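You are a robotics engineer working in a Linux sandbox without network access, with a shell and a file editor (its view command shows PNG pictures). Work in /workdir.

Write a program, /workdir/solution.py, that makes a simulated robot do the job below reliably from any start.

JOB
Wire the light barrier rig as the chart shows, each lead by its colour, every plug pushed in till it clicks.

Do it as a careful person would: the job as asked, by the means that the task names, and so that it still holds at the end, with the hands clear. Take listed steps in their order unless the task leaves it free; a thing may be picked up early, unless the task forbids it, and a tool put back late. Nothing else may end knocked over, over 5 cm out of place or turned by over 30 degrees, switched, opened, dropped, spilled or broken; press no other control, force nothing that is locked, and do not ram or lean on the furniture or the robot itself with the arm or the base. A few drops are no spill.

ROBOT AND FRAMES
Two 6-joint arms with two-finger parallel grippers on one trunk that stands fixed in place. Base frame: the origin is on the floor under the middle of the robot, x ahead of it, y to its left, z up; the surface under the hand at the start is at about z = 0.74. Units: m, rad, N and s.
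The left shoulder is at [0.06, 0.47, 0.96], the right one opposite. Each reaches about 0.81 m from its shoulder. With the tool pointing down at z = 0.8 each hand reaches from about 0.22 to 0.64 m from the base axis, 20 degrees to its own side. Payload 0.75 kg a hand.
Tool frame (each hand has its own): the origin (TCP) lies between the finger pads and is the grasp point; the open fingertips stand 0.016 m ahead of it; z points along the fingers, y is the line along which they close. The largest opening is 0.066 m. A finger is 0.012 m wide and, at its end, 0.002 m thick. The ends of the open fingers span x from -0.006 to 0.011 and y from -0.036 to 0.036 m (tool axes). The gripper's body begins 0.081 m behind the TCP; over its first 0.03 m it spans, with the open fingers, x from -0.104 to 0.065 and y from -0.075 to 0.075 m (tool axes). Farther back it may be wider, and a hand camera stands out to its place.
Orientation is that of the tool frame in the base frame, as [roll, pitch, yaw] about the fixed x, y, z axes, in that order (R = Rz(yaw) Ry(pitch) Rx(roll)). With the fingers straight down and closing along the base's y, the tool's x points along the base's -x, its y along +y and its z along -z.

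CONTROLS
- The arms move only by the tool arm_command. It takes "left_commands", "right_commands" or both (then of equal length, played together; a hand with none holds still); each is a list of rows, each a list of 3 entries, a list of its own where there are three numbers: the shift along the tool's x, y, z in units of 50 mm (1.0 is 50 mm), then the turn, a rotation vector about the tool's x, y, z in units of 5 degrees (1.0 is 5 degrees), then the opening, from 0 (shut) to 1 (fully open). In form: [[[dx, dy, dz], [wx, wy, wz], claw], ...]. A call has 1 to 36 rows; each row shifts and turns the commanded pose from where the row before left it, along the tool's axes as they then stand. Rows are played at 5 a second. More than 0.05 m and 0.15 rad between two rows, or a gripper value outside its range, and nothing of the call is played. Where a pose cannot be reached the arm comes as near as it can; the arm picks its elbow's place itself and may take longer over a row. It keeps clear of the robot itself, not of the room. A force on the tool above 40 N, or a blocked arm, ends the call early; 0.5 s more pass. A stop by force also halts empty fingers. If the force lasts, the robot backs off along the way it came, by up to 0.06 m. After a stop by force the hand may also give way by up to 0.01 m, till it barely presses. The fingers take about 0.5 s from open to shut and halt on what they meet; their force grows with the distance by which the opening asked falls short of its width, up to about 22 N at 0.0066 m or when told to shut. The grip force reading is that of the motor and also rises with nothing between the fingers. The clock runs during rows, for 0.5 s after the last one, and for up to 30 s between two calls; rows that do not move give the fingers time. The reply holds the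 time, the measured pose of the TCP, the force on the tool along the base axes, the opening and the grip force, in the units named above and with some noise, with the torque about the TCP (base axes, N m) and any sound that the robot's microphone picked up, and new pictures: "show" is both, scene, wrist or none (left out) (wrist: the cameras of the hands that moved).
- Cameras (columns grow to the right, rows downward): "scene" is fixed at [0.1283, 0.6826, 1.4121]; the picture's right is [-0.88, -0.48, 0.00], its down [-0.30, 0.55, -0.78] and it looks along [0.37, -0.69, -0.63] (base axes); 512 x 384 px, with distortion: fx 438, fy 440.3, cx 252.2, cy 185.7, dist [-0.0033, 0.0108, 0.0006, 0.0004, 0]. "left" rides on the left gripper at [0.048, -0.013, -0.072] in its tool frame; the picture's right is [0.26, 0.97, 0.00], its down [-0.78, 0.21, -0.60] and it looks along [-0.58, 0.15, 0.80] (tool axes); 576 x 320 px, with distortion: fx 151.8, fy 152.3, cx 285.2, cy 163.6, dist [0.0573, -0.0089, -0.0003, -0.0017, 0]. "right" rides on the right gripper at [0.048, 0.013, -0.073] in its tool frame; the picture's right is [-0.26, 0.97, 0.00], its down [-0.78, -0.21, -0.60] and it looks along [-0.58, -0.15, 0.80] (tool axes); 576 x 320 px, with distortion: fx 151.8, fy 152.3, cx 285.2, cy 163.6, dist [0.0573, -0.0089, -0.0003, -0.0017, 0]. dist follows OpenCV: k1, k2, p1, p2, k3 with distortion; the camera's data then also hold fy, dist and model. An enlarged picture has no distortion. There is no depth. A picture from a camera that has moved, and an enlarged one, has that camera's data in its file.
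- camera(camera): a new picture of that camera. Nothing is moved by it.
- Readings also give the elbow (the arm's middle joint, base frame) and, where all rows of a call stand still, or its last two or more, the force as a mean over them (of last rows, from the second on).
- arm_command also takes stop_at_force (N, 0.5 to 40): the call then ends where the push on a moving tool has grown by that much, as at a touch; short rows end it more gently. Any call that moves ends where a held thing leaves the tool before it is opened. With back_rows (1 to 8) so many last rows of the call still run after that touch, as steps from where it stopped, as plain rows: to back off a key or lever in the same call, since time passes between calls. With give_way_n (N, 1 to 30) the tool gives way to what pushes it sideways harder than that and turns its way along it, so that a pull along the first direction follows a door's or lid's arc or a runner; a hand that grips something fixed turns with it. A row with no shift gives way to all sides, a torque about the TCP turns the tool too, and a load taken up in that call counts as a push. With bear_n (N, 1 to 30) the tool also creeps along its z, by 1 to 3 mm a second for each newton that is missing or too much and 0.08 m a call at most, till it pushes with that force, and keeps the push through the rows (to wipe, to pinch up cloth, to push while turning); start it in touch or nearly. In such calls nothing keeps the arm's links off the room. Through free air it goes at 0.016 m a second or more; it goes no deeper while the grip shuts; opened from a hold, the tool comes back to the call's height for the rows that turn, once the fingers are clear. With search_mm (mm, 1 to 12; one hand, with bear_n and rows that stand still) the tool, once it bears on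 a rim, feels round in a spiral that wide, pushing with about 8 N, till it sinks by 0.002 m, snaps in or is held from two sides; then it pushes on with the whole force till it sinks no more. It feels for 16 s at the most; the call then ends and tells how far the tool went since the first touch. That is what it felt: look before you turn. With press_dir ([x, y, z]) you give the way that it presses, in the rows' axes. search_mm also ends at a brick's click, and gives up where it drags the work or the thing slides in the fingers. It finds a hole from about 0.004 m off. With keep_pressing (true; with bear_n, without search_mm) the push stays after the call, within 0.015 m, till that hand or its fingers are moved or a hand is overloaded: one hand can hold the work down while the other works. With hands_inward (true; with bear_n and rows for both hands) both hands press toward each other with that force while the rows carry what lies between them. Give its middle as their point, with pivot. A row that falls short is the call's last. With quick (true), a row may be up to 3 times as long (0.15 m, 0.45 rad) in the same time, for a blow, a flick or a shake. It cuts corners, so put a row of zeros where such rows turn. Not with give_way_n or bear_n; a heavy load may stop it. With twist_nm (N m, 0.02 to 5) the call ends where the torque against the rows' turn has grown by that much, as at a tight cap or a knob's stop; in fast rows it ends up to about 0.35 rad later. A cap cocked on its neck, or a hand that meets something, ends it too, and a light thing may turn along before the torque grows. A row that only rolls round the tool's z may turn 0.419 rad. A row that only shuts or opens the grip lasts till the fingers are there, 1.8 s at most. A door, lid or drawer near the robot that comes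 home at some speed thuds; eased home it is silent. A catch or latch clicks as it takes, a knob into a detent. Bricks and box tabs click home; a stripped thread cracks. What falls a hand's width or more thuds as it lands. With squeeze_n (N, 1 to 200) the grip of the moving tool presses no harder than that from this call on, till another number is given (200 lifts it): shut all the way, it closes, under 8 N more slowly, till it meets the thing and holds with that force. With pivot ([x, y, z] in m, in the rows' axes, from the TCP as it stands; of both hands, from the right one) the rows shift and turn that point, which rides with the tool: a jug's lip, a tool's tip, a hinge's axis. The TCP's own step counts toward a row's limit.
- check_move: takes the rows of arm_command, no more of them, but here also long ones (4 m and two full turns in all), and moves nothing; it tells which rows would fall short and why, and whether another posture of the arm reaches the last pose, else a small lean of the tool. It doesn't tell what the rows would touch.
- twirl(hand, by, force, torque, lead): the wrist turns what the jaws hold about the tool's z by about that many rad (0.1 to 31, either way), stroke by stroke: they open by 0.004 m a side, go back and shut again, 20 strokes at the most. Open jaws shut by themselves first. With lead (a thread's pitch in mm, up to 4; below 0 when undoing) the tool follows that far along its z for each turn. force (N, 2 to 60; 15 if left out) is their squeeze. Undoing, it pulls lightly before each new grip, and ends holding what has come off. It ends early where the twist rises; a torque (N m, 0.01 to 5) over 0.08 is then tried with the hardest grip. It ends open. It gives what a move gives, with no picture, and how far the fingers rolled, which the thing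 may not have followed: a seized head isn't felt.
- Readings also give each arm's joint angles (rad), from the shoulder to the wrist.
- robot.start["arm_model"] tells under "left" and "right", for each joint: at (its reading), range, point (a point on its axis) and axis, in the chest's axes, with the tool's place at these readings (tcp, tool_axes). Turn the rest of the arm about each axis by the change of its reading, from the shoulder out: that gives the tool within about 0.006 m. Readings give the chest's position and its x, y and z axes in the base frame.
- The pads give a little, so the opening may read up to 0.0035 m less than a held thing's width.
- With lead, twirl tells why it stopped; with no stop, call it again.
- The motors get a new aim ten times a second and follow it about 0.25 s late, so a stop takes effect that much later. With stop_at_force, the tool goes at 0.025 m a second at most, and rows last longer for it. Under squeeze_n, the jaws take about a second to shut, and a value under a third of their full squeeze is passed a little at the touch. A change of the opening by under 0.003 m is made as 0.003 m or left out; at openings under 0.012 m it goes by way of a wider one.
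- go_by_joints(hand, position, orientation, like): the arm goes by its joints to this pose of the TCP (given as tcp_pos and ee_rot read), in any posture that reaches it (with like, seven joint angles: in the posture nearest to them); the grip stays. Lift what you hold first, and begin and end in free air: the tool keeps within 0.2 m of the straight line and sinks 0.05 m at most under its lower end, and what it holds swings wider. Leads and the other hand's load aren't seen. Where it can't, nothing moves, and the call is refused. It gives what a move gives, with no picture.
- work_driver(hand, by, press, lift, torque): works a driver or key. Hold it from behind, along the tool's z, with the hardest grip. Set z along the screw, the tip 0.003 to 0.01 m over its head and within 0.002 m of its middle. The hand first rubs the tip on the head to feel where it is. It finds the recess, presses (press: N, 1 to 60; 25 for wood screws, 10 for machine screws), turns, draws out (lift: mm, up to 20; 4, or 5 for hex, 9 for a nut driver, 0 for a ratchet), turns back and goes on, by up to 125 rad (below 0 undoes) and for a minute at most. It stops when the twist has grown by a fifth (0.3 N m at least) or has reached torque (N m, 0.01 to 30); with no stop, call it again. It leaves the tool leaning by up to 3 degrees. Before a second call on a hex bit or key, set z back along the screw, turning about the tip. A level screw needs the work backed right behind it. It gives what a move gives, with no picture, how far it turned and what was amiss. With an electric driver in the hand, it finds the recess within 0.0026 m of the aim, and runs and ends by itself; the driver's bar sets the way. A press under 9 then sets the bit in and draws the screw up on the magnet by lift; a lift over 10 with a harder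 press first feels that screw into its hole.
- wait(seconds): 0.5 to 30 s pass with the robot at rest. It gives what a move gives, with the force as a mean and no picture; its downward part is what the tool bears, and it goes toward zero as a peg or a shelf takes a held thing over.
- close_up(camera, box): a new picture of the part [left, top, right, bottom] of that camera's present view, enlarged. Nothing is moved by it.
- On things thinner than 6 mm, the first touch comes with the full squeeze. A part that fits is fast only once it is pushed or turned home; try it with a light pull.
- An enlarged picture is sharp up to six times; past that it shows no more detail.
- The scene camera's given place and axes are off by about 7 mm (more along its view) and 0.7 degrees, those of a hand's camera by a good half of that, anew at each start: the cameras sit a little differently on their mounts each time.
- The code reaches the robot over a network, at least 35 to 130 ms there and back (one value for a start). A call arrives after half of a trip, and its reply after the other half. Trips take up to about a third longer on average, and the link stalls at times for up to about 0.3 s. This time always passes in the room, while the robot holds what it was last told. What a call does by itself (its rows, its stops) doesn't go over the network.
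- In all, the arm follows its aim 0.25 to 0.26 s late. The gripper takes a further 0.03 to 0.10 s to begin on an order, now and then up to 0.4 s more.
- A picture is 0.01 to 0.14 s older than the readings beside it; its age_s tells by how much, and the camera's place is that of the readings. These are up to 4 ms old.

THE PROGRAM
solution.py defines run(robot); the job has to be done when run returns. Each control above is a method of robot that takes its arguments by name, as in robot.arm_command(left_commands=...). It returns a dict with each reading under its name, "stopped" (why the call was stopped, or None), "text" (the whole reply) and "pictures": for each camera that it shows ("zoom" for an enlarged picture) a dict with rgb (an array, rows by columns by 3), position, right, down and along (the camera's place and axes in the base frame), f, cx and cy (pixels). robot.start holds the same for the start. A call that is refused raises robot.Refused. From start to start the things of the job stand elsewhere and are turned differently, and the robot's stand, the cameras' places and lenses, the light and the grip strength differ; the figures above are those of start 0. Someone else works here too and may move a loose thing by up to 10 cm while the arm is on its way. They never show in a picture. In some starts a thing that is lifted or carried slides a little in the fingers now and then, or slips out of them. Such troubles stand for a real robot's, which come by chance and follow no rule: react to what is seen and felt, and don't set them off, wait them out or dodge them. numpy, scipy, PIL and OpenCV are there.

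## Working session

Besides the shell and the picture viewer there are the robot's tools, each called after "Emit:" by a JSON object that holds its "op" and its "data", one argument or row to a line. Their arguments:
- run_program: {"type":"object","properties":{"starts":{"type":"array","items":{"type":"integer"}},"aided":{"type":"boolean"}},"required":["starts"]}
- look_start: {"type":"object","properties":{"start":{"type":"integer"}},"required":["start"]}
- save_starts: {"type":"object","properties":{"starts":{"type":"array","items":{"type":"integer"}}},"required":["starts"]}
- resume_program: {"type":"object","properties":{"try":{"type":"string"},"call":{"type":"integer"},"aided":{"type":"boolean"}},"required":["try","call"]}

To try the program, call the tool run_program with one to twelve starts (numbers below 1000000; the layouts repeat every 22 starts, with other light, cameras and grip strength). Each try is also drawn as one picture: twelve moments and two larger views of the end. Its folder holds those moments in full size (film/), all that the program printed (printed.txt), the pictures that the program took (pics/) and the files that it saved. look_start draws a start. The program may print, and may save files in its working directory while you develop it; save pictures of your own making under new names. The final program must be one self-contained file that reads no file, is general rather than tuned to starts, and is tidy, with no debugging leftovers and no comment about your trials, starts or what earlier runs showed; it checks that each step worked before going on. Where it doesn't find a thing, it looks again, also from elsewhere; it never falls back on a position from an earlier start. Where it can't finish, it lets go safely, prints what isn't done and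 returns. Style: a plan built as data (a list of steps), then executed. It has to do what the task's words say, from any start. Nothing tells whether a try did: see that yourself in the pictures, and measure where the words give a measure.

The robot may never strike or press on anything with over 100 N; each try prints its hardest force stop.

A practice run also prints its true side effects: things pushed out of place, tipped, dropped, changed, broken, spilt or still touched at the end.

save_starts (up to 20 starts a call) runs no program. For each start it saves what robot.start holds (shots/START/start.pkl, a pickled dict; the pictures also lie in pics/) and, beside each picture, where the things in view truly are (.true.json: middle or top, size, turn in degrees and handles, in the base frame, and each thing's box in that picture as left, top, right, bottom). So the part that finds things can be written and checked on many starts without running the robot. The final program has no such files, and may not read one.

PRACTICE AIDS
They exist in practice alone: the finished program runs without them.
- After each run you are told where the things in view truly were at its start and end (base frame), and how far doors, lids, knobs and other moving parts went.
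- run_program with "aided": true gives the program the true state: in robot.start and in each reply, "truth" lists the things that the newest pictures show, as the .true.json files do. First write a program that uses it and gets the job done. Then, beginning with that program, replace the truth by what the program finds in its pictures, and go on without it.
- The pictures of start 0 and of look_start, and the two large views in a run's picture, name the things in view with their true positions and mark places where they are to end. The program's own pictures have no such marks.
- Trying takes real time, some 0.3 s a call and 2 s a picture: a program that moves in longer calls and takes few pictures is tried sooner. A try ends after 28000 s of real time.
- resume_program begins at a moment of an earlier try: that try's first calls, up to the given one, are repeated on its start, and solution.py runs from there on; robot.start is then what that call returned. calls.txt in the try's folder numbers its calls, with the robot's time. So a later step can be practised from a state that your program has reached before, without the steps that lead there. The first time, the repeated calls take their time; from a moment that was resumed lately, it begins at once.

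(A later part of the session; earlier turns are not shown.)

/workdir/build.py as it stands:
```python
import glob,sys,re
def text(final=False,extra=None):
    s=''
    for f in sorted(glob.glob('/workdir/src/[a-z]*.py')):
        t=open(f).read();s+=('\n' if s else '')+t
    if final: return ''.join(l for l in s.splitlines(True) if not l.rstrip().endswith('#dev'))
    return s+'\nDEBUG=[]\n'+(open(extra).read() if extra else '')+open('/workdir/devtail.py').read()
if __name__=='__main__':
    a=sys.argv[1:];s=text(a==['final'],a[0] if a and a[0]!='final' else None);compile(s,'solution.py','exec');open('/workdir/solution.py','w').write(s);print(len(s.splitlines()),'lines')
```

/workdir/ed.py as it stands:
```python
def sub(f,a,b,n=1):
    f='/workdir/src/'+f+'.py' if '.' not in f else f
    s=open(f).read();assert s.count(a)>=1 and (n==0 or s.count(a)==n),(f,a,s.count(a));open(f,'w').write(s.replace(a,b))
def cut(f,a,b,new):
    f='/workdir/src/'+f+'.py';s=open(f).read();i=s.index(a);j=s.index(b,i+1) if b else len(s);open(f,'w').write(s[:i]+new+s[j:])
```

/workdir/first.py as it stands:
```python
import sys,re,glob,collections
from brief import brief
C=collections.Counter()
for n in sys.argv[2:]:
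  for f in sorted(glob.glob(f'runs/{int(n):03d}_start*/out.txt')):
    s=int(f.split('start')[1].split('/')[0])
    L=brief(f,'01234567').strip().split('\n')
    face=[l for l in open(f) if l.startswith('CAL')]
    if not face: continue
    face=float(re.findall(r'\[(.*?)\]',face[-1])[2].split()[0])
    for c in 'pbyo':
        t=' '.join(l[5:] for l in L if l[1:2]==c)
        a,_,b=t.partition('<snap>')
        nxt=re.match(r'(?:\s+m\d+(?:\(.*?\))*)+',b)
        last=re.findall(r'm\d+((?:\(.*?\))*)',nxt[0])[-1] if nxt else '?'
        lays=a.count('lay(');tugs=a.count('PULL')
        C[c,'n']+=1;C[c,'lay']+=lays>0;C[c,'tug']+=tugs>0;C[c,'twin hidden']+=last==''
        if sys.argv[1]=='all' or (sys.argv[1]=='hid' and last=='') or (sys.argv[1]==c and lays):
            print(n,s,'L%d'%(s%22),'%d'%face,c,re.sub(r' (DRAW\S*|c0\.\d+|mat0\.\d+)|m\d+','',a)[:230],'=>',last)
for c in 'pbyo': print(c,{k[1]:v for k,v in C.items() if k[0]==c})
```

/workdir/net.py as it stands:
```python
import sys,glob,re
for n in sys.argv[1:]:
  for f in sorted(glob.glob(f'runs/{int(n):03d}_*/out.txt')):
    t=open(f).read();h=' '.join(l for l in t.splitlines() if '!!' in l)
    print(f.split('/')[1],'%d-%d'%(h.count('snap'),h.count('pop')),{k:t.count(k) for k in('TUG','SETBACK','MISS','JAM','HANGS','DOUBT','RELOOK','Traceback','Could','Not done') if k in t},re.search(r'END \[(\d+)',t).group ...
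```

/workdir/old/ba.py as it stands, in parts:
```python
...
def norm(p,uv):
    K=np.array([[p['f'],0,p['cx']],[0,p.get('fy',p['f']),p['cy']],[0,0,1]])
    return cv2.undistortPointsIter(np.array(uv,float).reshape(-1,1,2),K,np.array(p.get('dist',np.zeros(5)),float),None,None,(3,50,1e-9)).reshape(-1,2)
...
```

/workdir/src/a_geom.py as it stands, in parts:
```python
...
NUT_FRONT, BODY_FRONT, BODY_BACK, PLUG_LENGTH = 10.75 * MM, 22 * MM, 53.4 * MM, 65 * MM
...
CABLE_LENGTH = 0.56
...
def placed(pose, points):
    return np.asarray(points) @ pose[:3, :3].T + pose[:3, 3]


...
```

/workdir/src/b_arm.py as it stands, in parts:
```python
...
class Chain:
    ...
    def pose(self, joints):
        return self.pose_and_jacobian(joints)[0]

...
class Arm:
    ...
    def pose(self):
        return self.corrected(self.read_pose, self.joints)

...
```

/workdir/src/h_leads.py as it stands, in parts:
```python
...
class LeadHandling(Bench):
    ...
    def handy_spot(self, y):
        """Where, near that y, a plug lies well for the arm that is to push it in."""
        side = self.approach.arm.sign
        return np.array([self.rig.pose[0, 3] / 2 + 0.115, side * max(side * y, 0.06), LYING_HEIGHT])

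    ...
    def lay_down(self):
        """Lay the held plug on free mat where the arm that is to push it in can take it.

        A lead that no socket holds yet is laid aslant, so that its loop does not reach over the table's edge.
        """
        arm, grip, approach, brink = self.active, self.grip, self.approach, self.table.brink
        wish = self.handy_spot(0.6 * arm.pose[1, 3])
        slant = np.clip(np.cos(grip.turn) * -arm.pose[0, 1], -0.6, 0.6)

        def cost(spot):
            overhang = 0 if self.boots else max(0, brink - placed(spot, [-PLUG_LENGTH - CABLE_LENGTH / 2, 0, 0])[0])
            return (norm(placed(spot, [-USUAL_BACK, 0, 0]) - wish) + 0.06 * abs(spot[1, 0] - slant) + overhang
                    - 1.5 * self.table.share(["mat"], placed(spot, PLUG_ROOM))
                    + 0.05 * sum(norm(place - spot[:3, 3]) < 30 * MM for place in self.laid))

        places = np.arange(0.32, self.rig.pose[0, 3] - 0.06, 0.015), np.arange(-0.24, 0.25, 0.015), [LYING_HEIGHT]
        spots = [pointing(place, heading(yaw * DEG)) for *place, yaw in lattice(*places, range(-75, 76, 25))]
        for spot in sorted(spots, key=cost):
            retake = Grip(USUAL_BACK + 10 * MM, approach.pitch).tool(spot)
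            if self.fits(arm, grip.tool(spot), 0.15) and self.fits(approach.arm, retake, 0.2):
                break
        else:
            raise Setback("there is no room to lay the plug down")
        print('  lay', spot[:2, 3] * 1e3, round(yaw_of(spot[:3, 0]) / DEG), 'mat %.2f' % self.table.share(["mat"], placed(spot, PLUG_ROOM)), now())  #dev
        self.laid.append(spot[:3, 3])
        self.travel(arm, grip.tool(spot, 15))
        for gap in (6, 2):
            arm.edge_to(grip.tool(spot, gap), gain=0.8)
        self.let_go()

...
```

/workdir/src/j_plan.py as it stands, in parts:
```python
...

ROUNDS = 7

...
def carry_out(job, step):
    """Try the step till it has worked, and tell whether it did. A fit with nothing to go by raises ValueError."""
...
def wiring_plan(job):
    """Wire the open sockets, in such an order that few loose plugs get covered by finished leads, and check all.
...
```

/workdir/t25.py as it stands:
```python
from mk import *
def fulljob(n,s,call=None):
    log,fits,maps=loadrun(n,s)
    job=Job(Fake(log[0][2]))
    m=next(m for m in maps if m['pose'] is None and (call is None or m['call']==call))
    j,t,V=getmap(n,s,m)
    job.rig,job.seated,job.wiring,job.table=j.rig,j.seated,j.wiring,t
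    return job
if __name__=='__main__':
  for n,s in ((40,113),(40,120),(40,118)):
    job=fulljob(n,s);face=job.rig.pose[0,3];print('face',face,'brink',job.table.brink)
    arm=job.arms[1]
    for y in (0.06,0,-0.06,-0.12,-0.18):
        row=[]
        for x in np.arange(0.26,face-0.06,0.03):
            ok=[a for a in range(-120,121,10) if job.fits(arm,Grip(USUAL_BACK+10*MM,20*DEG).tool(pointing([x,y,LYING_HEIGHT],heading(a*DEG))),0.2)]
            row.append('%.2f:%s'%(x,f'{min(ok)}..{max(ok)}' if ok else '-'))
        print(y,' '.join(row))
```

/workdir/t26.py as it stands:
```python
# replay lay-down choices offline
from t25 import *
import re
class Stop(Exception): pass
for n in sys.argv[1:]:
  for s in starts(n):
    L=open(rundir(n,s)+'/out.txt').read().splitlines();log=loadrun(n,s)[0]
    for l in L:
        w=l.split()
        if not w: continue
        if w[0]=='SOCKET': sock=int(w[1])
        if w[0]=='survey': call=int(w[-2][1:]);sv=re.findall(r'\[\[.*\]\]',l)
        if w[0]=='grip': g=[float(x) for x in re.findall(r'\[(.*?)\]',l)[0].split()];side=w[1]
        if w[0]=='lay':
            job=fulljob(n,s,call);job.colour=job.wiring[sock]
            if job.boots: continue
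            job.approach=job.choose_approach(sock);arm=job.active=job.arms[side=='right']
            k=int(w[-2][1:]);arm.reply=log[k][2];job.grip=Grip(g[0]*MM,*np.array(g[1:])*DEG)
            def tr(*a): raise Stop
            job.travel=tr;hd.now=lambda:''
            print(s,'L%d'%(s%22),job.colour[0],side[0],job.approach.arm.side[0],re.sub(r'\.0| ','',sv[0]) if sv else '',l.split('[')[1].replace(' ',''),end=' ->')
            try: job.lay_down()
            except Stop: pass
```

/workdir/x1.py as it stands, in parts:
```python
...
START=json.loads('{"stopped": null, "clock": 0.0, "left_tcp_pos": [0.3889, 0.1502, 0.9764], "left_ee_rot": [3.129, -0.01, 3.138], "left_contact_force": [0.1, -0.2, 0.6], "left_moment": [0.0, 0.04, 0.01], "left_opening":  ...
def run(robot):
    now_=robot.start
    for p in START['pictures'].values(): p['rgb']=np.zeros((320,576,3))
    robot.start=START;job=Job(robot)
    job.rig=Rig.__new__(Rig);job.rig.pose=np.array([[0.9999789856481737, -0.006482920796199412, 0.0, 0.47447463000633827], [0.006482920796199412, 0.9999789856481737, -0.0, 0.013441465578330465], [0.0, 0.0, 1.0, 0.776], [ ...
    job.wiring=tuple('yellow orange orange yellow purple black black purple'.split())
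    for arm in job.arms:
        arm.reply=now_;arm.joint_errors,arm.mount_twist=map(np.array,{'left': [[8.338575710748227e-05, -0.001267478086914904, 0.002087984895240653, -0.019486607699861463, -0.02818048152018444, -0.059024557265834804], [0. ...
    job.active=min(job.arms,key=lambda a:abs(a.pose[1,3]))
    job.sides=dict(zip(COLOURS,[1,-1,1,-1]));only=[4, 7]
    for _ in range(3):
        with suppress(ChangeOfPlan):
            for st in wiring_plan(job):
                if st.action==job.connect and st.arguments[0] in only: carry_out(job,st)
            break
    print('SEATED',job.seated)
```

```bash
cd /workdir; python - <<'EOF'
from ed import *
sub('h_leads','''            overhang = 0 if self.boots else max(0, brink - placed(spot, [-PLUG_LENGTH - CABLE_LENGTH / 2, 0, 0])[0])
''','''            loop = PLUG_LENGTH + (CABLE_LENGTH - norm(spot[:3, 3] - origin)) / 2
            overhang = 0 if self.boots else max(0, brink + 0.02 - placed(spot, [-loop, 0, 0])[0])
''')
sub('h_leads','''        wish = self.handy_spot(0.6 * arm.pose[1, 3])
''','''        origin, wish = arm.pose[:3, 3], self.handy_spot(0.6 * arm.pose[1, 3])
''')
sub('j_plan','''def run(robot):
''','''def wire(job):
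    """Go through the wiring plan once, but make it anew whenever something calls for another order."""
    while True:
        with suppress(ChangeOfPlan):
            for step in wiring_plan(job):
                carry_out(job, step)
            return


def run(robot):
''')
sub('j_plan','''            with suppress(ChangeOfPlan):
                for step in wiring_plan(job):
                    carry_out(job, step)
            if not job''','''            wire(job)
            if not job''')
sub('j_plan','ROUNDS = 7','ROUNDS = 4')
sub('t26.py',"k=int(w[-2][1:]);arm","k=int(w[-2][1:]);k-=log[k][0]=='close_up';arm")
EOF
python t26.py 40 | sed 's/mat *1.00//g'; python build.py
```

```text
110 L0 b l r [[478,173,-75],[524,181,-83]] 380.-90.]-50 ->  lay [365. -90.] -75  
110 L0 o r l [[430,-28,120],[398,-40,120]] 395.75.]50 ->  lay [365.  90.] 75  
111 L1 b l r [[434,51,-75],[480,61,-75]] 380.-75.]-25 ->  lay [350. -90.] -75  
112 L2 o r l [[434,-94,-22],[414,-116,-52]] 410.30.]0mat0.98 ->  lay [410.  30.] 0 mat 0.98 
113 L3 p r r [[195,-159,112],[237,-141,112]] 335.-135.]0 ->  lay [320. -90.] 75 mat 0.95 
113 L3 b l r [[356,173,-120],[396,153,-120]] 335.-135.]-50 ->  lay [ 335. -135.] -50  
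113 L3 y l l [[252,187,-105],[206,199,-105]] 365.90.]-25 ->  lay [320.  75.] -75  
113 L3 o r l [[326,-56,128],[356,-36,128]] 335.60.]50 ->  lay [335.  60.] 50  
114 L4 b l r [[432,12,-75],[388,-2,-75]] 365.-90.]-25 ->  lay [ 335. -105.] -75  
114 L4 y r r [[256,-6,-75],[282,-8,-75],[212,252,172]] 380.-60.]-25 ->  lay [350. -90.] -75  
114 L4 o r l [[410,-96,60],[428,-116,60]] 365.45.]50 ->  lay [365.  45.] 50  
115 L5 b l r [[422,83,-75],[377,73,-67]] 395.-60.]-50 ->  lay [350. -90.] -75 mat 0.99 
115 L5 y l l [[428,193,-8],[416,175,-30]] 410.120.]-25 ->  lay [395.  90.] -75  
115 L5 b r r [[376,208,52],[448,81,7]] 425.-15.]25 ->  lay [380.   0.] 75  
115 L5 o r l [[477,-45,68],[489,-53,68]] 395.75.]50 ->  lay [395.  75.] 50  
116 L6 b l r [[420,105,-83],[446,117,-75]] 395.-60.]-50 ->  lay [350. -90.] -75  
116 L6 o r l [[467,-176,45],[480,-344,-60]] 425.30.]0 ->  lay [425.  30.] 0  
117 L7 b l r [[476,158,-105],[520,144,-105]] 380.-75.]-50 ->  lay [380. -75.] -50  
117 L7 o r l [[451,-110,112],[493,-92,112]] 395.75.]50 ->  lay [365.  90.] 75  
118 L8 p l l [[421,59,90],[467,59,90]] 395.105.]50 ->  lay [380. 105.] 75  
118 L8 b l r [[520,295,-52],[482,269,-52]] 410.-45.]-25mat0.99 ->  lay [395. -60.] -50 mat 0.97 
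118 L8 y l l [[322,168,-83],[302,163,-75]] 425.105.]-25 ->  lay [410.  90.] -75  
119 L9 b l r [[466,47,-120],[428,73,-120]] 395.-60.]-50 ->  lay [350. -90.] -75  
119 L9 o r l [[498,-175,98],[454,-183,98]] 410.75.]50mat0.99 ->  lay [410.  75.] 50 mat 0.99 
119 L9 o l l [[391,69,45],[530,-12,30]] 470.135.]0 ->  lay [425. 120.] -75  
120 L10 b l r [[350,99,-52],[320,100,-75]] 365.-45.]-25 ->  lay [335. -75.] -75  
120 L10 y r l [[268,-104,-15],[310,-85,-22]] 365.15.]-25 ->  lay [365.   0.] -75  
120 L10 o r l [[459,-162,90],[421,-164,90]] 380.60.]50 ->  lay [380.  60.] 50  
121 L11 b l r [[514,140,-98],[468,144,-98]] 380.-60.]-25 ->  lay [335. -90.] -75  
121 L11 o r l [[498,-188,98],[454,-194,98]] 395.75.]50 ->  lay [395.  75.] 50  
1755 lines
```

```bash
cd /workdir; python build.py; grep -n "SWING\|ROUNDS\|overhang" solution.py; ls runs | tail -2
```

```text
1755 lines
1354:            overhang = 0 if self.boots else max(0, brink + 0.02 - placed(spot, [-loop, 0, 0])[0])
1355:            return (norm(placed(spot, [-USUAL_BACK, 0, 0]) - wish) + 0.06 * abs(spot[1, 0] - slant) + overhang
1624:ROUNDS = 4
1695:        for _ in range(ROUNDS):
048_start223
048_start230
```

Emit:
{"op": "run_program", "data": {
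  "starts": [245,252,256,261,250,258,262,251,263,243,244,246]
}}

```text
start 245: the program ran to its end; ended at 821 s after 681 calls; force stops 0; side effects: none; picture: runs/049_start245/film.png
truly, at the start (base frame, m): yellow lead middle [0.274, 0.339, 0.743]; yellow plug middle [0.211, 0.192, 0.747], turned 157.0 degrees; yellow plug middle [0.256, 0.18, 0.747], turned -5.0 degrees; orange lead middle [0.41, -0.189, 0.743]; orange plug middle [0.32, -0.064, 0.747], turned -150.0 degrees; orange plug middle [0.357, -0.038, 0.747], turned 38.0 degrees; black lead middle [0.428, 0.305, 0.743]; black plug middle [0.359, 0.166, 0.747], turned 139.0 degrees; black plug middle [0.399, 0.145, 0.747], turned 150.0 degrees; purple lead middle [0.28, -0.297, 0.743]; purple plug middle [0.195, -0.162, 0.747], turned -164.0 degrees; purple plug middle [0.237, -0.143, 0.747], turned 32.0 degrees
truly, at the end (base frame, m): yellow lead middle [0.375, 0.226, 0.762]; yellow plug middle [0.445, 0.034, 0.776], turned -91.0 degrees; yellow plug middle [0.445, 0.325, 0.776], turned 95.0 degrees; orange lead middle [0.309, 0.152, 0.765]; orange plug middle [0.444, 0.204, 0.776], turned 91.0 degrees; orange plug middle [0.445, 0.082, 0.776], turned -90.0 degrees; black lead middle [0.293, -0.14, 0.754]; black plug middle [0.445, -0.184, 0.777], turned -90.0 degrees; black plug middle [0.445, -0.061, 0.776], turned -97.0 degrees; purple lead middle [0.333, -0.161, 0.753]; purple plug middle [0.445, -0.015, 0.775], turned 84.0 degrees; purple plug middle [0.445, -0.305, 0.776], turned -100.0 degrees

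start 252: the program ran to its end; ended at 902 s after 723 calls; force stops 0; side effects: none; picture: runs/049_start252/film.png
truly, at the start (base frame, m): yellow lead middle [0.241, 0.261, 0.744]; yellow plug middle [0.219, 0.114, 0.747], turned 17.0 degrees; yellow plug middle [0.272, 0.094, 0.747], turned 6.0 degrees; orange lead middle [0.433, -0.325, 0.743]; orange plug middle [0.407, -0.167, 0.747], turned 174.0 degrees; orange plug middle [0.453, -0.166, 0.747], turned 9.0 degrees; black lead middle [0.262, 0.238, 0.748]; black plug middle [0.315, 0.097, 0.747], turned -163.0 degrees; black plug middle [0.353, 0.102, 0.747], turned -146.0 degrees; purple lead middle [0.291, -0.253, 0.743]; purple plug middle [0.244, -0.1, 0.747], turned -179.0 degrees; purple plug middle [0.289, -0.093, 0.747], turned 17.0 degrees; wiring chart middle [0.688, -0.087, 0.873], turned -86.0 degrees
truly, at the end (base frame, m): yellow lead middle [0.423, 0.196, 0.756]; yellow plug middle [0.495, 0.035, 0.776], turned 93.0 degrees; yellow plug middle [0.495, 0.325, 0.776], turned 87.0 degrees; orange lead middle [0.341, 0.137, 0.755]; orange plug middle [0.494, 0.205, 0.776], turned -90.0 degrees; orange plug middle [0.495, 0.082, 0.776], turned 85.0 degrees; black lead middle [0.36, -0.094, 0.761]; black plug middle [0.495, -0.183, 0.776], turned 78.0 degrees; black plug middle [0.495, -0.062, 0.776], turned -90.0 degrees; purple lead middle [0.356, -0.159, 0.754]; purple plug middle [0.495, -0.015, 0.775], turned 44.0 degrees; purple plug middle [0.495, -0.305, 0.776], turned 92.0 degrees

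start 256: the program ran to its end; ended at 722 s after 614 calls; force stops 0; side effects: none; picture: runs/049_start256/film.png
truly, at the start (base frame, m): yellow lead middle [0.24, 0.297, 0.743]; yellow plug middle [0.215, 0.14, 0.747], turned 171.0 degrees; yellow plug middle [0.262, 0.139, 0.747], turned 9.0 degrees; orange lead middle [0.252, -0.252, 0.745]; orange plug middle [0.309, -0.111, 0.748], turned 159.0 degrees; orange plug middle [0.349, -0.118, 0.747], turned -1.0 degrees; black lead middle [0.434, 0.271, 0.743]; black plug middle [0.392, 0.122, 0.747], turned 149.0 degrees; black plug middle [0.435, 0.109, 0.747], turned 160.0 degrees; purple lead middle [0.239, -0.177, 0.745]; purple plug middle [0.218, -0.019, 0.747], turned 179.0 degrees; purple plug middle [0.262, -0.019, 0.747], turned 175.0 degrees; wiring chart middle [0.671, 0.047, 0.873], turned -85.0 degrees
truly, at the end (base frame, m): yellow lead middle [0.307, 0.178, 0.756]; yellow plug middle [0.445, 0.034, 0.776], turned -98.0 degrees; yellow plug middle [0.445, 0.325, 0.776], turned 85.0 degrees; orange lead middle [0.292, 0.154, 0.755]; orange plug middle [0.445, 0.206, 0.776], turned -107.0 degrees; orange plug middle [0.445, 0.082, 0.776], turned 83.0 degrees; black lead middle [0.291, -0.136, 0.757]; black plug middle [0.446, -0.185, 0.776], turned 93.0 degrees; black plug middle [0.445, -0.062, 0.776], turned 92.0 degrees; purple lead middle [0.348, -0.156, 0.755]; purple plug middle [0.445, -0.014, 0.776], turned 85.0 degrees; purple plug middle [0.446, -0.305, 0.776], turned 90.0 degrees

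start 261: the program ran to its end; ended at 915 s after 746 calls; force stops 1, the hardest at 40 N; side effects: black lead is still touched; picture: runs/049_start261/film.png
truly, at the start (base frame, m): yellow lead middle [0.239, 0.3, 0.743]; yellow plug middle [0.212, 0.143, 0.747], turned 171.0 degrees; yellow plug middle [0.259, 0.142, 0.747], turned 9.0 degrees; orange lead middle [0.27, -0.149, 0.743]; orange plug middle [0.275, 0.012, 0.747], turned 144.0 degrees; orange plug middle [0.314, -0.012, 0.747], turned -27.0 degrees; black lead middle [0.434, 0.369, 0.743]; black plug middle [0.394, 0.214, 0.747], turned 162.0 degrees; black plug middle [0.44, 0.209, 0.747], turned 166.0 degrees; purple lead middle [0.225, -0.27, 0.743]; purple plug middle [0.232, -0.11, 0.747], turned 14.0 degrees; wiring chart middle [0.685, 0.093, 0.873], turned -97.0 degrees
truly, at the end (base frame, m): yellow lead middle [0.376, 0.229, 0.765]; yellow plug middle [0.445, 0.034, 0.776], turned -93.0 degrees; yellow plug middle [0.445, 0.325, 0.776], turned 92.0 degrees; orange lead middle [0.304, 0.098, 0.756]; orange plug middle [0.445, 0.205, 0.776], turned -82.0 degrees; orange plug middle [0.445, 0.082, 0.776], turned -80.0 degrees; black lead middle [0.29, -0.124, 0.767]; black plug middle [0.445, -0.184, 0.776], turned -93.0 degrees; black plug middle [0.445, -0.062, 0.776], turned -99.0 degrees; purple lead middle [0.348, -0.153, 0.757]; purple plug middle [0.445, -0.305, 0.776], turned 91.0 degrees; purple plug middle [0.445, -0.013, 0.776], turned 86.0 degrees

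start 250: the program ran to its end; ended at 655 s after 542 calls; force stops 0; side effects: none; picture: runs/049_start250/film.png
truly, at the start (base frame, m): yellow lead middle [0.277, 0.315, 0.743]; yellow plug middle [0.276, 0.155, 0.747], turned -179.0 degrees; yellow plug middle [0.322, 0.162, 0.747], turned 29.0 degrees; orange lead middle [0.444, -0.219, 0.743]; orange plug middle [0.427, -0.061, 0.747], turned 173.0 degrees; orange plug middle [0.473, -0.062, 0.747], turned 9.0 degrees; black lead middle [0.411, 0.415, 0.743]; black plug middle [0.481, 0.271, 0.747], turned -157.0 degrees; black plug middle [0.519, 0.297, 0.747], turned -154.0 degrees; purple lead middle [0.387, -0.079, 0.743]; purple plug middle [0.42, 0.062, 0.747], turned 176.0 degrees; purple plug middle [0.465, 0.062, 0.747], turned 6.0 degrees
truly, at the end (base frame, m): yellow lead middle [0.446, 0.289, 0.755]; yellow plug middle [0.544, 0.135, 0.775], turned 109.0 degrees; yellow plug middle [0.545, 0.425, 0.777], turned -57.0 degrees; orange lead middle [0.401, 0.213, 0.757]; orange plug middle [0.545, 0.182, 0.776], turned 89.0 degrees; orange plug middle [0.545, 0.305, 0.776], turned -91.0 degrees; black lead middle [0.446, 0.049, 0.771]; black plug middle [0.545, -0.084, 0.776], turned -90.0 degrees; black plug middle [0.545, 0.038, 0.775], turned 103.0 degrees; purple lead middle [0.409, -0.053, 0.758]; purple plug middle [0.544, 0.086, 0.776], turned 81.0 degrees; purple plug middle [0.545, -0.205, 0.777], turned 113.0 degrees

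start 258: the program ran to its end; ended at 721 s after 584 calls; force stops 0; side effects: none; picture: runs/049_start258/film.png
truly, at the start (base frame, m): yellow lead middle [0.248, 0.353, 0.743]; yellow plug middle [0.285, 0.197, 0.747], turned -164.0 degrees; yellow plug middle [0.328, 0.215, 0.747], turned 33.0 degrees; orange lead middle [0.485, -0.22, 0.743]; orange plug middle [0.436, -0.078, 0.747], turned -158.0 degrees; orange plug middle [0.476, -0.058, 0.747], turned 31.0 degrees; black lead middle [0.458, 0.344, 0.743]; black plug middle [0.419, 0.189, 0.747], turned 163.0 degrees; black plug middle [0.465, 0.184, 0.747], turned 166.0 degrees; purple lead middle [0.291, -0.294, 0.743]; purple plug middle [0.285, -0.134, 0.747], turned 166.0 degrees; purple plug middle [0.331, -0.139, 0.747], turned 2.0 degrees
truly, at the end (base frame, m): yellow lead middle [0.357, 0.179, 0.755]; yellow plug middle [0.495, 0.034, 0.776], turned 114.0 degrees; yellow plug middle [0.494, 0.325, 0.776], turned 86.0 degrees; orange lead middle [0.342, 0.152, 0.757]; black lead middle [0.34, -0.12, 0.757]; black plug middle [0.495, -0.185, 0.776], turned -92.0 degrees; black plug middle [0.495, -0.062, 0.776], turned 91.0 degrees; purple lead middle [0.358, -0.159, 0.754]; purple plug middle [0.495, -0.014, 0.776], turned 76.0 degrees; purple plug middle [0.495, -0.305, 0.776], turned 61.0 degrees

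start 262: the program ran to its end; ended at 791 s after 656 calls; force stops 0; side effects: none; picture: runs/049_start262/film.png
truly, at the start (base frame, m): yellow lead middle [0.335, 0.34, 0.743]; yellow plug middle [0.246, 0.207, 0.747], turned 147.0 degrees; yellow plug middle [0.288, 0.188, 0.747], turned -15.0 degrees; orange lead middle [0.336, -0.233, 0.744]; orange plug middle [0.373, -0.084, 0.747], turned 157.0 degrees; orange plug middle [0.418, -0.089, 0.747], turned 151.0 degrees; black lead middle [0.454, 0.267, 0.744]; black plug middle [0.38, 0.14, 0.747], turned 143.0 degrees; black plug middle [0.419, 0.112, 0.747], turned -34.0 degrees; purple lead middle [0.263, -0.249, 0.744]; purple plug middle [0.245, -0.09, 0.747], turned 1.0 degrees; purple plug middle [0.291, -0.092, 0.747], turned -2.0 degrees; wiring chart middle [0.713, 0.196, 0.873], turned -93.0 degrees
truly, at the end (base frame, m): yellow lead middle [0.357, 0.231, 0.753]; yellow plug middle [0.495, 0.084, 0.775], turned -114.0 degrees; yellow plug middle [0.495, 0.375, 0.776], turned -85.0 degrees; orange lead middle [0.343, 0.205, 0.755]; orange plug middle [0.495, 0.255, 0.776], turned 92.0 degrees; orange plug middle [0.495, 0.132, 0.776], turned 81.0 degrees; black lead middle [0.348, -0.074, 0.757]; black plug middle [0.495, -0.135, 0.775], turned -95.0 degrees; black plug middle [0.495, -0.012, 0.776], turned 97.0 degrees; purple lead middle [0.359, -0.118, 0.757]; purple plug middle [0.495, -0.255, 0.776], turned 89.0 degrees

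start 251: the program ran to its end; ended at 750 s after 623 calls; force stops 1, the hardest at 40 N; side effects: none; picture: runs/049_start251/film.png
truly, at the start (base frame, m): yellow lead middle [0.275, 0.315, 0.742]; yellow plug middle [0.324, 0.163, 0.747], turned -155.0 degrees; yellow plug middle [0.365, 0.184, 0.747], turned -155.0 degrees; orange lead middle [0.49, -0.333, 0.743]; orange plug middle [0.441, -0.181, 0.747], turned -178.0 degrees; orange plug middle [0.486, -0.173, 0.747], turned 18.0 degrees; black lead middle [0.5, 0.198, 0.743]; black plug middle [0.415, 0.068, 0.747], turned 133.0 degrees; black plug middle [0.453, 0.043, 0.747], turned 144.0 degrees; purple lead middle [0.393, -0.348, 0.743]; purple plug middle [0.329, -0.201, 0.747], turned -172.0 degrees; purple plug middle [0.373, -0.189, 0.747], turned 23.0 degrees
truly, at the end (base frame, m): yellow lead middle [0.407, 0.179, 0.755]; yellow plug middle [0.544, 0.034, 0.776], turned 91.0 degrees; yellow plug middle [0.545, 0.325, 0.777], turned 68.0 degrees; orange lead middle [0.39, 0.144, 0.755]; orange plug middle [0.545, 0.205, 0.776], turned 89.0 degrees; orange plug middle [0.545, 0.082, 0.776], turned -73.0 degrees; black lead middle [0.392, -0.102, 0.757]; black plug middle [0.545, -0.183, 0.776], turned -97.0 degrees; black plug middle [0.545, -0.062, 0.776], turned -88.0 degrees; purple lead middle [0.408, -0.16, 0.763]; purple plug middle [0.545, -0.014, 0.776], turned 93.0 degrees; purple plug middle [0.545, -0.304, 0.777], turned 97.0 degrees

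start 263: the program ran to its end; ended at 896 s after 742 calls; force stops 0; side effects: none; picture: runs/049_start263/film.png
truly, at the start (base frame, m): yellow lead middle [0.244, 0.31, 0.743]; yellow plug middle [0.211, 0.154, 0.747], turned 168.0 degrees; yellow plug middle [0.257, 0.151, 0.747], turned 6.0 degrees; orange lead middle [0.469, -0.106, 0.765]; orange plug middle [0.361, 0.003, 0.747], turned -151.0 degrees; orange plug middle [0.398, 0.029, 0.747], turned 37.0 degrees; black lead middle [0.406, 0.343, 0.743]; black plug middle [0.347, 0.2, 0.747], turned 143.0 degrees; black plug middle [0.389, 0.182, 0.747], turned 154.0 degrees; purple lead middle [0.292, -0.306, 0.743]; purple plug middle [0.283, -0.147, 0.747], turned 167.0 degrees; purple plug middle [0.328, -0.151, 0.747], turned 3.0 degrees; wiring chart middle [0.656, 0.068, 0.873], turned -91.0 degrees
truly, at the end (base frame, m): yellow lead middle [0.334, 0.231, 0.764]; yellow plug middle [0.445, 0.084, 0.776], turned 91.0 degrees; yellow plug middle [0.444, 0.375, 0.776], turned 90.0 degrees; orange lead middle [0.327, 0.131, 0.768]; orange plug middle [0.445, 0.255, 0.776], turned 89.0 degrees; orange plug middle [0.444, 0.132, 0.776], turned -90.0 degrees; black lead middle [0.298, -0.037, 0.764]; black plug middle [0.445, -0.135, 0.776], turned -89.0 degrees; black plug middle [0.445, -0.011, 0.776], turned 80.0 degrees; purple lead middle [0.308, -0.107, 0.754]; purple plug middle [0.445, 0.036, 0.776], turned 80.0 degrees; purple plug middle [0.445, -0.254, 0.776], turned 73.0 degrees

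start 243: the program ran to its end; ended at 1097 s after 917 calls; force stops 1, the hardest at 40 N; side effects: none; picture: runs/049_start243/film.png
truly, at the start (base frame, m): yellow lead middle [0.246, 0.323, 0.743]; yellow plug middle [0.284, 0.167, 0.747], turned -163.0 degrees; yellow plug middle [0.327, 0.185, 0.747], turned 32.0 degrees; orange lead middle [0.357, -0.259, 0.744]; orange plug middle [0.425, -0.113, 0.748], turned 164.0 degrees; orange plug middle [0.452, -0.135, 0.748], turned -35.0 degrees; black lead middle [0.431, 0.205, 0.743]; black plug middle [0.437, 0.045, 0.747], turned 179.0 degrees; black plug middle [0.482, 0.053, 0.747], turned -178.0 degrees; purple lead middle [0.363, -0.114, 0.743]; purple plug middle [0.274, 0.019, 0.747], turned -160.0 degrees; purple plug middle [0.316, 0.039, 0.747], turned -155.0 degrees; wiring chart middle [0.743, -0.01, 0.873], turned -79.0 degrees
truly, at the end (base frame, m): yellow lead middle [0.358, 0.179, 0.754]; yellow plug middle [0.495, 0.034, 0.776], turned -103.0 degrees; yellow plug middle [0.495, 0.325, 0.776], turned 91.0 degrees; orange lead middle [0.361, 0.112, 0.762]; orange plug middle [0.495, 0.082, 0.776], turned -89.0 degrees; orange plug middle [0.495, 0.205, 0.776], turned -85.0 degrees; black lead middle [0.373, -0.047, 0.765]; black plug middle [0.496, -0.185, 0.776], turned -90.0 degrees; black plug middle [0.495, -0.062, 0.776], turned 130.0 degrees; purple lead middle [0.401, -0.179, 0.759]; purple plug middle [0.495, -0.014, 0.776], turned 87.0 degrees; purple plug middle [0.496, -0.305, 0.776], turned 90.0 degrees

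start 244: the program ran to its end; ended at 692 s after 576 calls; force stops 0; side effects: none; picture: runs/049_start244/film.png
truly, at the start (base frame, m): yellow lead middle [0.274, 0.247, 0.743]; yellow plug middle [0.266, 0.087, 0.747], turned 178.0 degrees; yellow plug middle [0.312, 0.091, 0.747], turned 15.0 degrees; orange lead middle [0.311, -0.272, 0.745]; orange plug middle [0.38, -0.125, 0.747], turned -33.0 degrees; orange plug middle [0.417, -0.154, 0.747], turned -35.0 degrees; black lead middle [0.339, 0.178, 0.743]; black plug middle [0.369, 0.019, 0.747], turned -161.0 degrees; black plug middle [0.405, 0.047, 0.747], turned -145.0 degrees; purple lead middle [0.298, -0.263, 0.744]; purple plug middle [0.276, -0.099, 0.747], turned 12.0 degrees; purple plug middle [0.317, -0.111, 0.747], turned 6.0 degrees; wiring chart middle [0.68, 0.01, 0.873], turned -89.0 degrees
truly, at the end (base frame, m): yellow lead middle [0.358, 0.18, 0.754]; yellow plug middle [0.495, 0.034, 0.775], turned -95.0 degrees; yellow plug middle [0.495, 0.325, 0.776], turned 78.0 degrees; orange lead middle [0.405, 0.056, 0.773]; orange plug middle [0.494, 0.204, 0.775], turned -90.0 degrees; orange plug middle [0.495, 0.082, 0.776], turned 91.0 degrees; black lead middle [0.376, -0.051, 0.758]; black plug middle [0.495, -0.184, 0.776], turned 92.0 degrees; black plug middle [0.495, -0.062, 0.776], turned 78.0 degrees; purple lead middle [0.358, -0.147, 0.754]; purple plug middle [0.495, -0.014, 0.776], turned 89.0 degrees; purple plug middle [0.495, -0.304, 0.776], turned 92.0 degrees

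start 246: the program ran to its end; ended at 646 s after 527 calls; force stops 0; side effects: none; picture: runs/049_start246/film.png
truly, at the start (base frame, m): yellow lead middle [0.235, 0.14, 0.743]; yellow plug middle [0.258, -0.018, 0.747], turned -167.0 degrees; yellow plug middle [0.302, -0.005, 0.747], turned -174.0 degrees; orange lead middle [0.363, -0.254, 0.743]; orange plug middle [0.384, -0.093, 0.747], turned 146.0 degrees; orange plug middle [0.424, -0.116, 0.747], turned -26.0 degrees; black lead middle [0.365, 0.153, 0.743]; black plug middle [0.385, -0.006, 0.747], turned -176.0 degrees; black plug middle [0.429, 0.006, 0.747], turned -172.0 degrees; purple lead middle [0.307, -0.447, 0.743]; purple plug middle [0.275, -0.291, 0.747], turned 174.0 degrees; purple plug middle [0.321, -0.288, 0.747], turned 10.0 degrees; wiring chart middle [0.723, -0.13, 0.873], turned -88.0 degrees
truly, at the end (base frame, m): yellow lead middle [0.425, 0.129, 0.764]; yellow plug middle [0.495, -0.065, 0.776], turned 77.0 degrees; yellow plug middle [0.495, 0.225, 0.776], turned 95.0 degrees; orange lead middle [0.342, 0.026, 0.754]; orange plug middle [0.495, 0.105, 0.775], turned -50.0 degrees; orange plug middle [0.495, -0.018, 0.776], turned 46.0 degrees; black lead middle [0.34, -0.224, 0.757]; black plug middle [0.495, -0.285, 0.777], turned -76.0 degrees; black plug middle [0.495, -0.162, 0.776], turned 81.0 degrees; purple lead middle [0.358, -0.258, 0.756]; purple plug middle [0.495, -0.114, 0.776], turned -97.0 degrees; purple plug middle [0.495, -0.405, 0.777], turned 98.0 degrees
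```

```bash
cd /workdir; cp -r src old/src_049; python net.py 49 | cut -c1-150; python first.py hid 49; python brief.py 49 | sed -E 's/ (DRAW[0-9+]*|c0\.[0-9]+|mat0\.[0-9]+)//g; s/PULL \[[^]]*\] //g; s/ real.*//' | cut -c1-330
```

```text
049_start243 10-2 {'TUG': 7, 'SETBACK': 2, 'MISS': 2, 'JAM': 1, 'HANGS': 1} 917
049_start244 8-0 {'TUG': 2, 'MISS': 1} 576
049_start245 8-0 {'TUG': 6, 'SETBACK': 1} 681
049_start246 8-0 {'TUG': 1} 527
049_start250 8-0 {} 542
049_start251 8-0 {'TUG': 2, 'JAM': 2, 'HANGS': 1} 623
049_start252 8-0 {'TUG': 2, 'SETBACK': 4} 723
049_start256 8-0 {'TUG': 3, 'SETBACK': 1} 614
049_start258 8-0 {'TUG': 1} 584
049_start261 9-1 {'TUG': 4, 'SETBACK': 2} 746
049_start262 8-0 {'TUG': 3} 656
049_start263 9-1 {'TUG': 2, 'SETBACK': 1} 742
49 251 L9 576 o  (498,-178,98)(452,-186,98) R46 lay(410,75,50) (392,56,82) (388,52,75) L31  => 
49 261 L19 474 p  (240,-108,98)(194,-114,98) R78/0/35/0 lay(350,-60,75) (244,-102,98)(342,-90,82) R31  => 
49 263 L21 473 o  (366,2,120)(394,20,128) R78/0/-8/0 lay(365,90,50) (331,63,90) (329,61,90)(452,-4,120) L25  => 
p {'n': 12, 'lay': 5, 'tug': 0, 'twin hidden': 1}
b {'n': 12, 'lay': 11, 'tug': 0, 'twin hidden': 0}
y {'n': 12, 'lay': 9, 'tug': 1, 'twin hidden': 0}
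o {'n': 12, 'lay': 10, 'tug': 5, 'twin hidden': 2}
== 049_start243  m89 SIDES [1, -1, 1, -1] 4p+ 7p+
6b r: m177 L31 lay(365,-90,-75) m201 R31 <snap>
5b r: m241 L31/20/-8/0 lay(380,-75,0) m268 R28 MISS <snap>
3y l: m321 L72/0/-8/0 lay(395,90,-50) m345 L28 <snap>
0y l: m384 TUG 70 0.00 L0/0/0/0 EASE [322  98] 0.03 m407 L31 MISS <snap>
1o l: m460 TUG 68 0.00 R0/0/0/0 EASE [ 441 -437] 0.21 m484 m494 TUG 68 0.00 !lead_not_where_seen[497]
1o l: m506 m516 TUG 68 0.00 R0/0/-8/0 [396 -18] 0.06 <pop> m539 TUG 69 0.00 R0/0/0/0 [ 317 -398] 0.14 m561 NOROOM TUG 39 0.00 R0/0/0/0 EASE [300 -37] 0.05 m586 L31/20/-8/0 <40N> ![599] <pop>
1o l: m614 L72/0/0/0 lay(410,150,50) m638 L31 <snap>
2o l: m678 R78/0/8/0 lay(440,-60,-25) m705 TUG 52 0.00 R0/0/0/0 [301 -42] 0.03 m727 L25 <snap> HANGS 5 JAM EMPTY 6 EMPTY 7
7p r: m802 R16/20/-26/0 lay(380,-105,-25) m825 R31 <snap> 6b+ SEATED 8 END [917 t=1097]
== 049_start244  m87 SIDES [1, -1, 1, -1] 4p+
7p r: m135 R16 lay(410,-60,0) m158 R31 <snap> 6b+
5b r: m237 L31 lay(365,-15,25) m261 R31 <snap>
3y l: m300 L34/20/-8/0 MISS <snap>
0y l: m352 TUG 70 0.00 L0/0/0/0 [322 158] 0.06 m374 L31 <snap>
1o l: m413 TUG 70 0.00 R0/-15/-17/0 [ 250 -417] 0.19 m435 R16/20/-8/0 lay(365,60,50) m458 L31 <snap>
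2o l: m498 R25/20/17/0 lay(335,60,0) m524 L25 <snap> SEATED 8 END [576 t=692]
== 049_start245  m88 SIDES [1, -1, 1, -1]
4p r: m97 R78/0/35/0 lay(320,-90,75) m120 R31 <snap> 7p+
6b r: m199 L31 lay(320,45,75) m224 R31 <snap>
5b r: m263 R40 <snap>
3y l: m302 L16/0/-35/0 lay(320,60,-75) m326 L25 <snap> 0y+
1o l: m406 TUG 67 0.00 R0/0/0/0 EASE [319  22] 0.05 m430 L40 <snap>
2o l: m470 NOROOM TUG 63 0.00 R0/0/0/0 [360 -82] 0.22 m496 m506 TUG? 64 0.05 NOROOM !fingers_have_no_room_c[509]
2o l: m518 m528 TUG? 64 0.05 R0 EASE [295 -98] 0.19 m552 m562 TUG? 66 0.03 R0/0/0/0 [ 322 -198] 0.10 m585 TUG 63 0.00 R0/0/0/0 EASE [360  17] 0.11 m608 R25/20/17/0 lay(365,45,-25) m631 L31 <snap> SEATED 8 END [681 t=821]
== 049_start246  m86 SIDES [1, -1, 1, -1] 4p+
7p r: m133 R31 <snap>
6b r: m174 L31 lay(335,-120,-75) m198 R31 <snap> 5b+
3y r: m279 R72/0/-8/0 lay(395,-60,-50) m302 R31 <snap> 0y+
1o l: m381 R31/0/0/0 lay(320,75,75) m405 m415 L31 <snap>
2o r: m451 TUG 70 0.00 R0/0/0/0 [ 282 -100] 0.05 m474 R31 <snap> SEATED 8 END [527 t=646]
== 049_start250  m86 SIDES [1, -1, 1, -1] 4p+
7p r: m133 L72/20/-8/0 lay(395,-30,25) m157 R31 <snap>
6b r: m199 L31 lay(395,-60,-50) m223 R31 <snap> 5b+
3y l: m298 L72/0/0/0 lay(410,75,-75) m321 L28 <snap>
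0y l: m359 L31 <snap>
1o l: m400 R78/0/-17/0 lay(365,105,75) m427 L31 <snap>
2o l: m467 R34 lay(410,105,50) m491 L28 <snap> SEATED 8 END [542 t=655]
== 049_start251  m87 SIDES [1, -1, 1, -1] 4p+ 7p+
6b r: m175 L31 lay(365,-90,-75) m199 R31 <snap>
5b r: m238 L31/20/-8/0 lay(380,15,25) m262 R25 <snap>
3y l: m302 NOROOM TUG 65 0.00 L0/0/0/0 [401 237] 0.02 m327 L25 <40N> JAM <snap> 0y+
1o l: m425 R46 lay(410,75,50) m450 m460 L31 <snap>
2o l: m499 m509 TUG? 70 0.00 R0/0/0/0 [262  59] 0.11 m531 R46/0/0/0 lay(350,-15,-50) m555 L25 <snap> HANGS 5 JAM SEATED 8 END [623 t=750]
== 049_start252  m90 SIDES [1, -1, 1, -1] 4p+
7p r: m137 R43/20/17/0 lay(425,-90,25) m161 R25 <snap>
6b r: m200 L31 lay(320,-75,-75) m224 R31 <LOST> ![234]
6b r: m248 R16 lay(440,-105,-50) m271 R31 <snap>
5b r: m310 R72/0/0/0 lay(425,-120,-50) m333 R25 !does_not_sit_right_in_[343] lay(455,-90,0)
5b r: m358 !lead_not_where_seen[362]
5b r: m371 R19 lay(425,30,25) m394 R25 <snap>
3y l: m433 R84/0/0/0 lay(410,75,50) m457 L31 <snap>
0y l: m499 TUG 70 0.00 L0/0/0/0 [341 137] 0.03 m521 L31 <snap>
1o l: m561 R22/0/0/0 lay(380,0,-50) m586 L31 <snap>
2o l: m628 TUG 69 0.00 R0/0/0/0 [262  60] 0.08 m651 L40 <LOST> ![661] 2o+ SEATED 8 END [723 t=902]
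== 049_start256  m86 SIDES [1, -1, 1, -1]
4p r: m95 R16/20/35/0 lay(320,0,75) m118 R31 <snap> 7p+
6b r: m197 L31 lay(320,-75,-75) m221 R31 <snap>
5b r: m262 R40/20/8/0 !does_not_sit_right_in_[272] lay(335,-60,0) 5b+
3y l: m326 L16/20/-35/0 lay(380,60,-50) m350 L28 <snap>
0y l: m389 TUG 30 0.00 L0/0/0/0 [342 157] 0.02 m411 L31 <snap>
1o l: m451 NOROOM TUG 29 0.16 R0/20/17/0 [318 -51] 0.32 m477 TUG 70 0.00 R0/0/0/0 [280  42] 0.03 m499 L46/0/0/0 lay(365,165,50) m524 L31 <snap> 2o+ SEATED 8 END [614 t=722]
== 049_start258  m86 SIDES [1, -1, 1, -1] 4p+
7p r: m133 R31 <snap>
6b r: m173 L31 lay(350,-45,-50) m197 R31 <snap>
5b r: m237 L31 lay(365,-15,25) m261 R31 <snap>
3y l: m299 L72/0/-8/0 EASE lay(380,105,-75) m324 L28 <snap> 0y+
1o l: m403 R72/0/0/0 lay(335,75,75) m427 m437 L31 <snap>
2o l: m475 m485 TUG 70 0.00 R0/0/0/0 [ 282 -142] 0.13 m507 R31/30/8/0 lay(380,30,-25) m530 L31 <snap> SEATED 8 END [584 t=721]
== 049_start261  m91 SIDES [1, -1, 1, -1]
4p r: m100 R78/0/35/0 lay(350,-60,75) m123 R31 <snap>
7p r: m162 m172 TUG? 31 0.31 NOROOM !fingers_have_no_room_c[176]
7p r: m185 m195 TUG? 31 0.31 L0 [542 -12 922] [404 160] 0.34 <pop> m218 L46 lay(395,-90,-25) m241 R31 <snap>
6b r: m281 L31 <40N> ![290]
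6b r: m304 L22 lay(395,-90,-50) m327 R31 <snap>
5b r: m367 L31/30/0/0 lay(410,-75,-25) m391 R31 <snap>
3y l: m430 L28/20/-26/0 lay(380,60,-50) m454 L31 <snap>
0y l: m492 L40 <snap>
1o l: m532 R28/0/0/0 lay(335,60,50) m557 L31 <snap>
2o l: m596 TUG 70 0.00 L0/0/0/0 [262 -59] 0.10 m618 TUG 70 0.00 L0/0/0/0 [282 118] 0.05 m640 L37 <snap> EMPTY 4
4p r: m697 R31/20/8/0 <snap> SEATED 8 END [746 t=915]
== 049_start262  m85 SIDES [1, -1, 1, -1]
4p l: m94 R16/20/17/0 lay(395,75,50) m119 L31 <snap>
7p r: m158 TUG 70 0.00 R0/0/0/0 [ 382 -301] 0.11 m181 R78/0/0/0 EASE lay(395,-135,25) m206 R46/-15/-17/0 lay(350,-135,-50) m229 R31 <snap>
6b r: m269 L31 lay(410,-90,-50) m293 m303 R31 <snap>
5b r: m341 R31/20/8/0 <snap> 3y+
0y l: m424 L78/0/17/0 lay(395,30,-25) m448 L31 <snap>
1o l: m487 TUG 21 0.00 R0/0/0/0 [282  61] 0.08 m510 m520 TWIN TUG? 70 0.00 L0/0/0/0 [262  79] 0.05 m542 L31 <snap>
2o l: m581 R16 lay(410,60,25) m605 L25 <snap> SEATED 8 END [656 t=791]
== 049_start263  m87 SIDES [1, -1, 1, -1]
4p l: m96 R31 lay(365,90,50) m119 L31 <snap>
7p r: m158 R31 <snap>
6b r: m201 L31 lay(365,-90,-50) m225 R31 <snap>
5b r: m265 L31/20/-8/0 lay(365,-45,25) m290 R31 <snap>
3y l: m329 L31/20/-26/0 lay(380,75,-50) m353 L31 <snap>
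0y l: m393 L72/0/0/0 lay(410,120,-25) m417 L78/0/0/0 lay(365,60,-25) <pop> m440 L40 <snap>
1o l: m480 R78/0/-8/0 lay(365,90,50) m505 m515 L25 <snap>
2o l: m553 m563 TUG? 68 0.02 R0/0/8/0 [298  76] 0.16 m585 L25 !does_not_sit_right_in_[596] lay(410,120,0) 2o+ EMPTY 3
3y l: m666 TUG 70 0.00 L0/0/0/0 [321 417] 0.08 m689 L31 <snap> SEATED 8 END [742 t=896]
```

```bash
cd /workdir; ls runs/049_start261/film; cat last.py; python last.py 49 12 0.45
```

```text
00_0s.png
01_27s.png
02_60s.png
03_117s.png
04_163s.png
05_217s.png
06_279s.png
07_349s.png
08_445s.png
09_612s.png
10_757s.png
11_915s.png
from hd import *
ims=[];lab=[]
for d in sorted(glob.glob(f'runs/{int(sys.argv[1]):03d}_*'),key=lambda d:int(d.split('start')[1])):
    f=sorted(glob.glob(d+'/map*.jpg'),key=lambda f:int(f.split('map')[1][:-4]))[-1];im=cv2.imread(f)[...,::-1];ims.append(np.ascontiguousarray(np.rot90(im)));lab.append(d.split('start')[1]+':'+f.split('map')[1][:-4])
vis.grid(ims,'v/a.png',int(sys.argv[2]),float(sys.argv[3]),lab)
```

View /workdir/runs/049_start261/film.png

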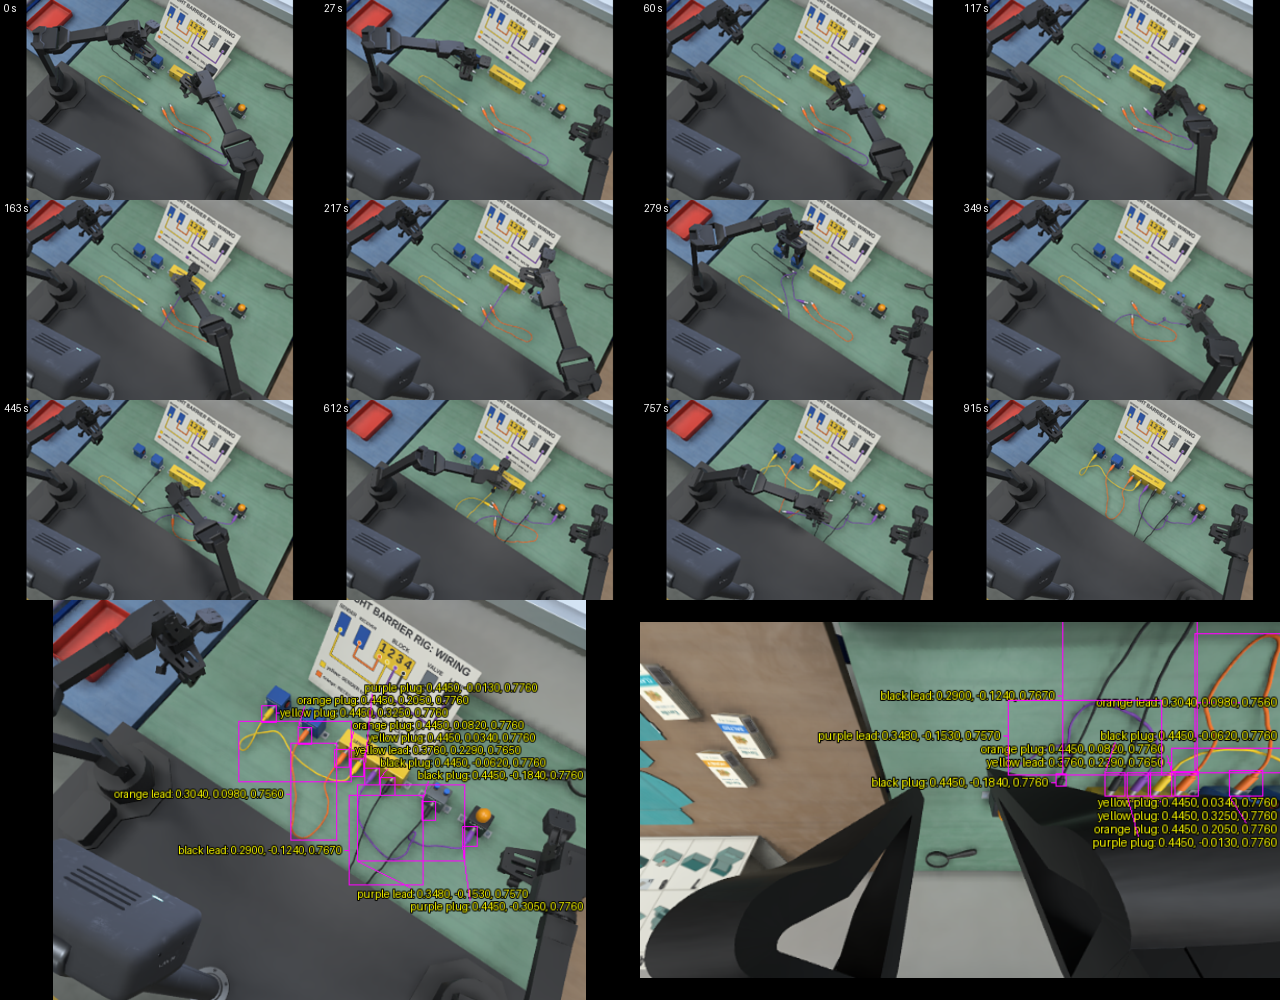

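```bash
cd /workdir; cat maps.py; python maps.py 6 0.8 49 261:100,123,162,218,391,697; for n in 40 41 46 49; do python net.py $n | awk '{s+=$NF} END {print s/NR}'; done
```

```text
from hd import *
import os
if os.path.exists('v/a.png'):os.remove('v/a.png')
ims=[];lab=[]
for a in sys.argv[4:]:
    s,r=a.split(':')
    for k in r.split(','):
        k=min((int(f.split('map')[1][:-4]) for f in glob.glob(rundir(sys.argv[3],s)+'/map*.jpg')),key=lambda c:abs(c-int(k)))
        im=cv2.imread(rundir(sys.argv[3],s)+'/map%03d.jpg'%int(k))[...,::-1]
        ims.append(np.ascontiguousarray(np.rot90(im)));lab.append(f'{s}:{k}')
vis.grid(ims,'v/a.png',int(sys.argv[1]),float(sys.argv[2]),lab)
610.083
761.5
650.167
660.917
```

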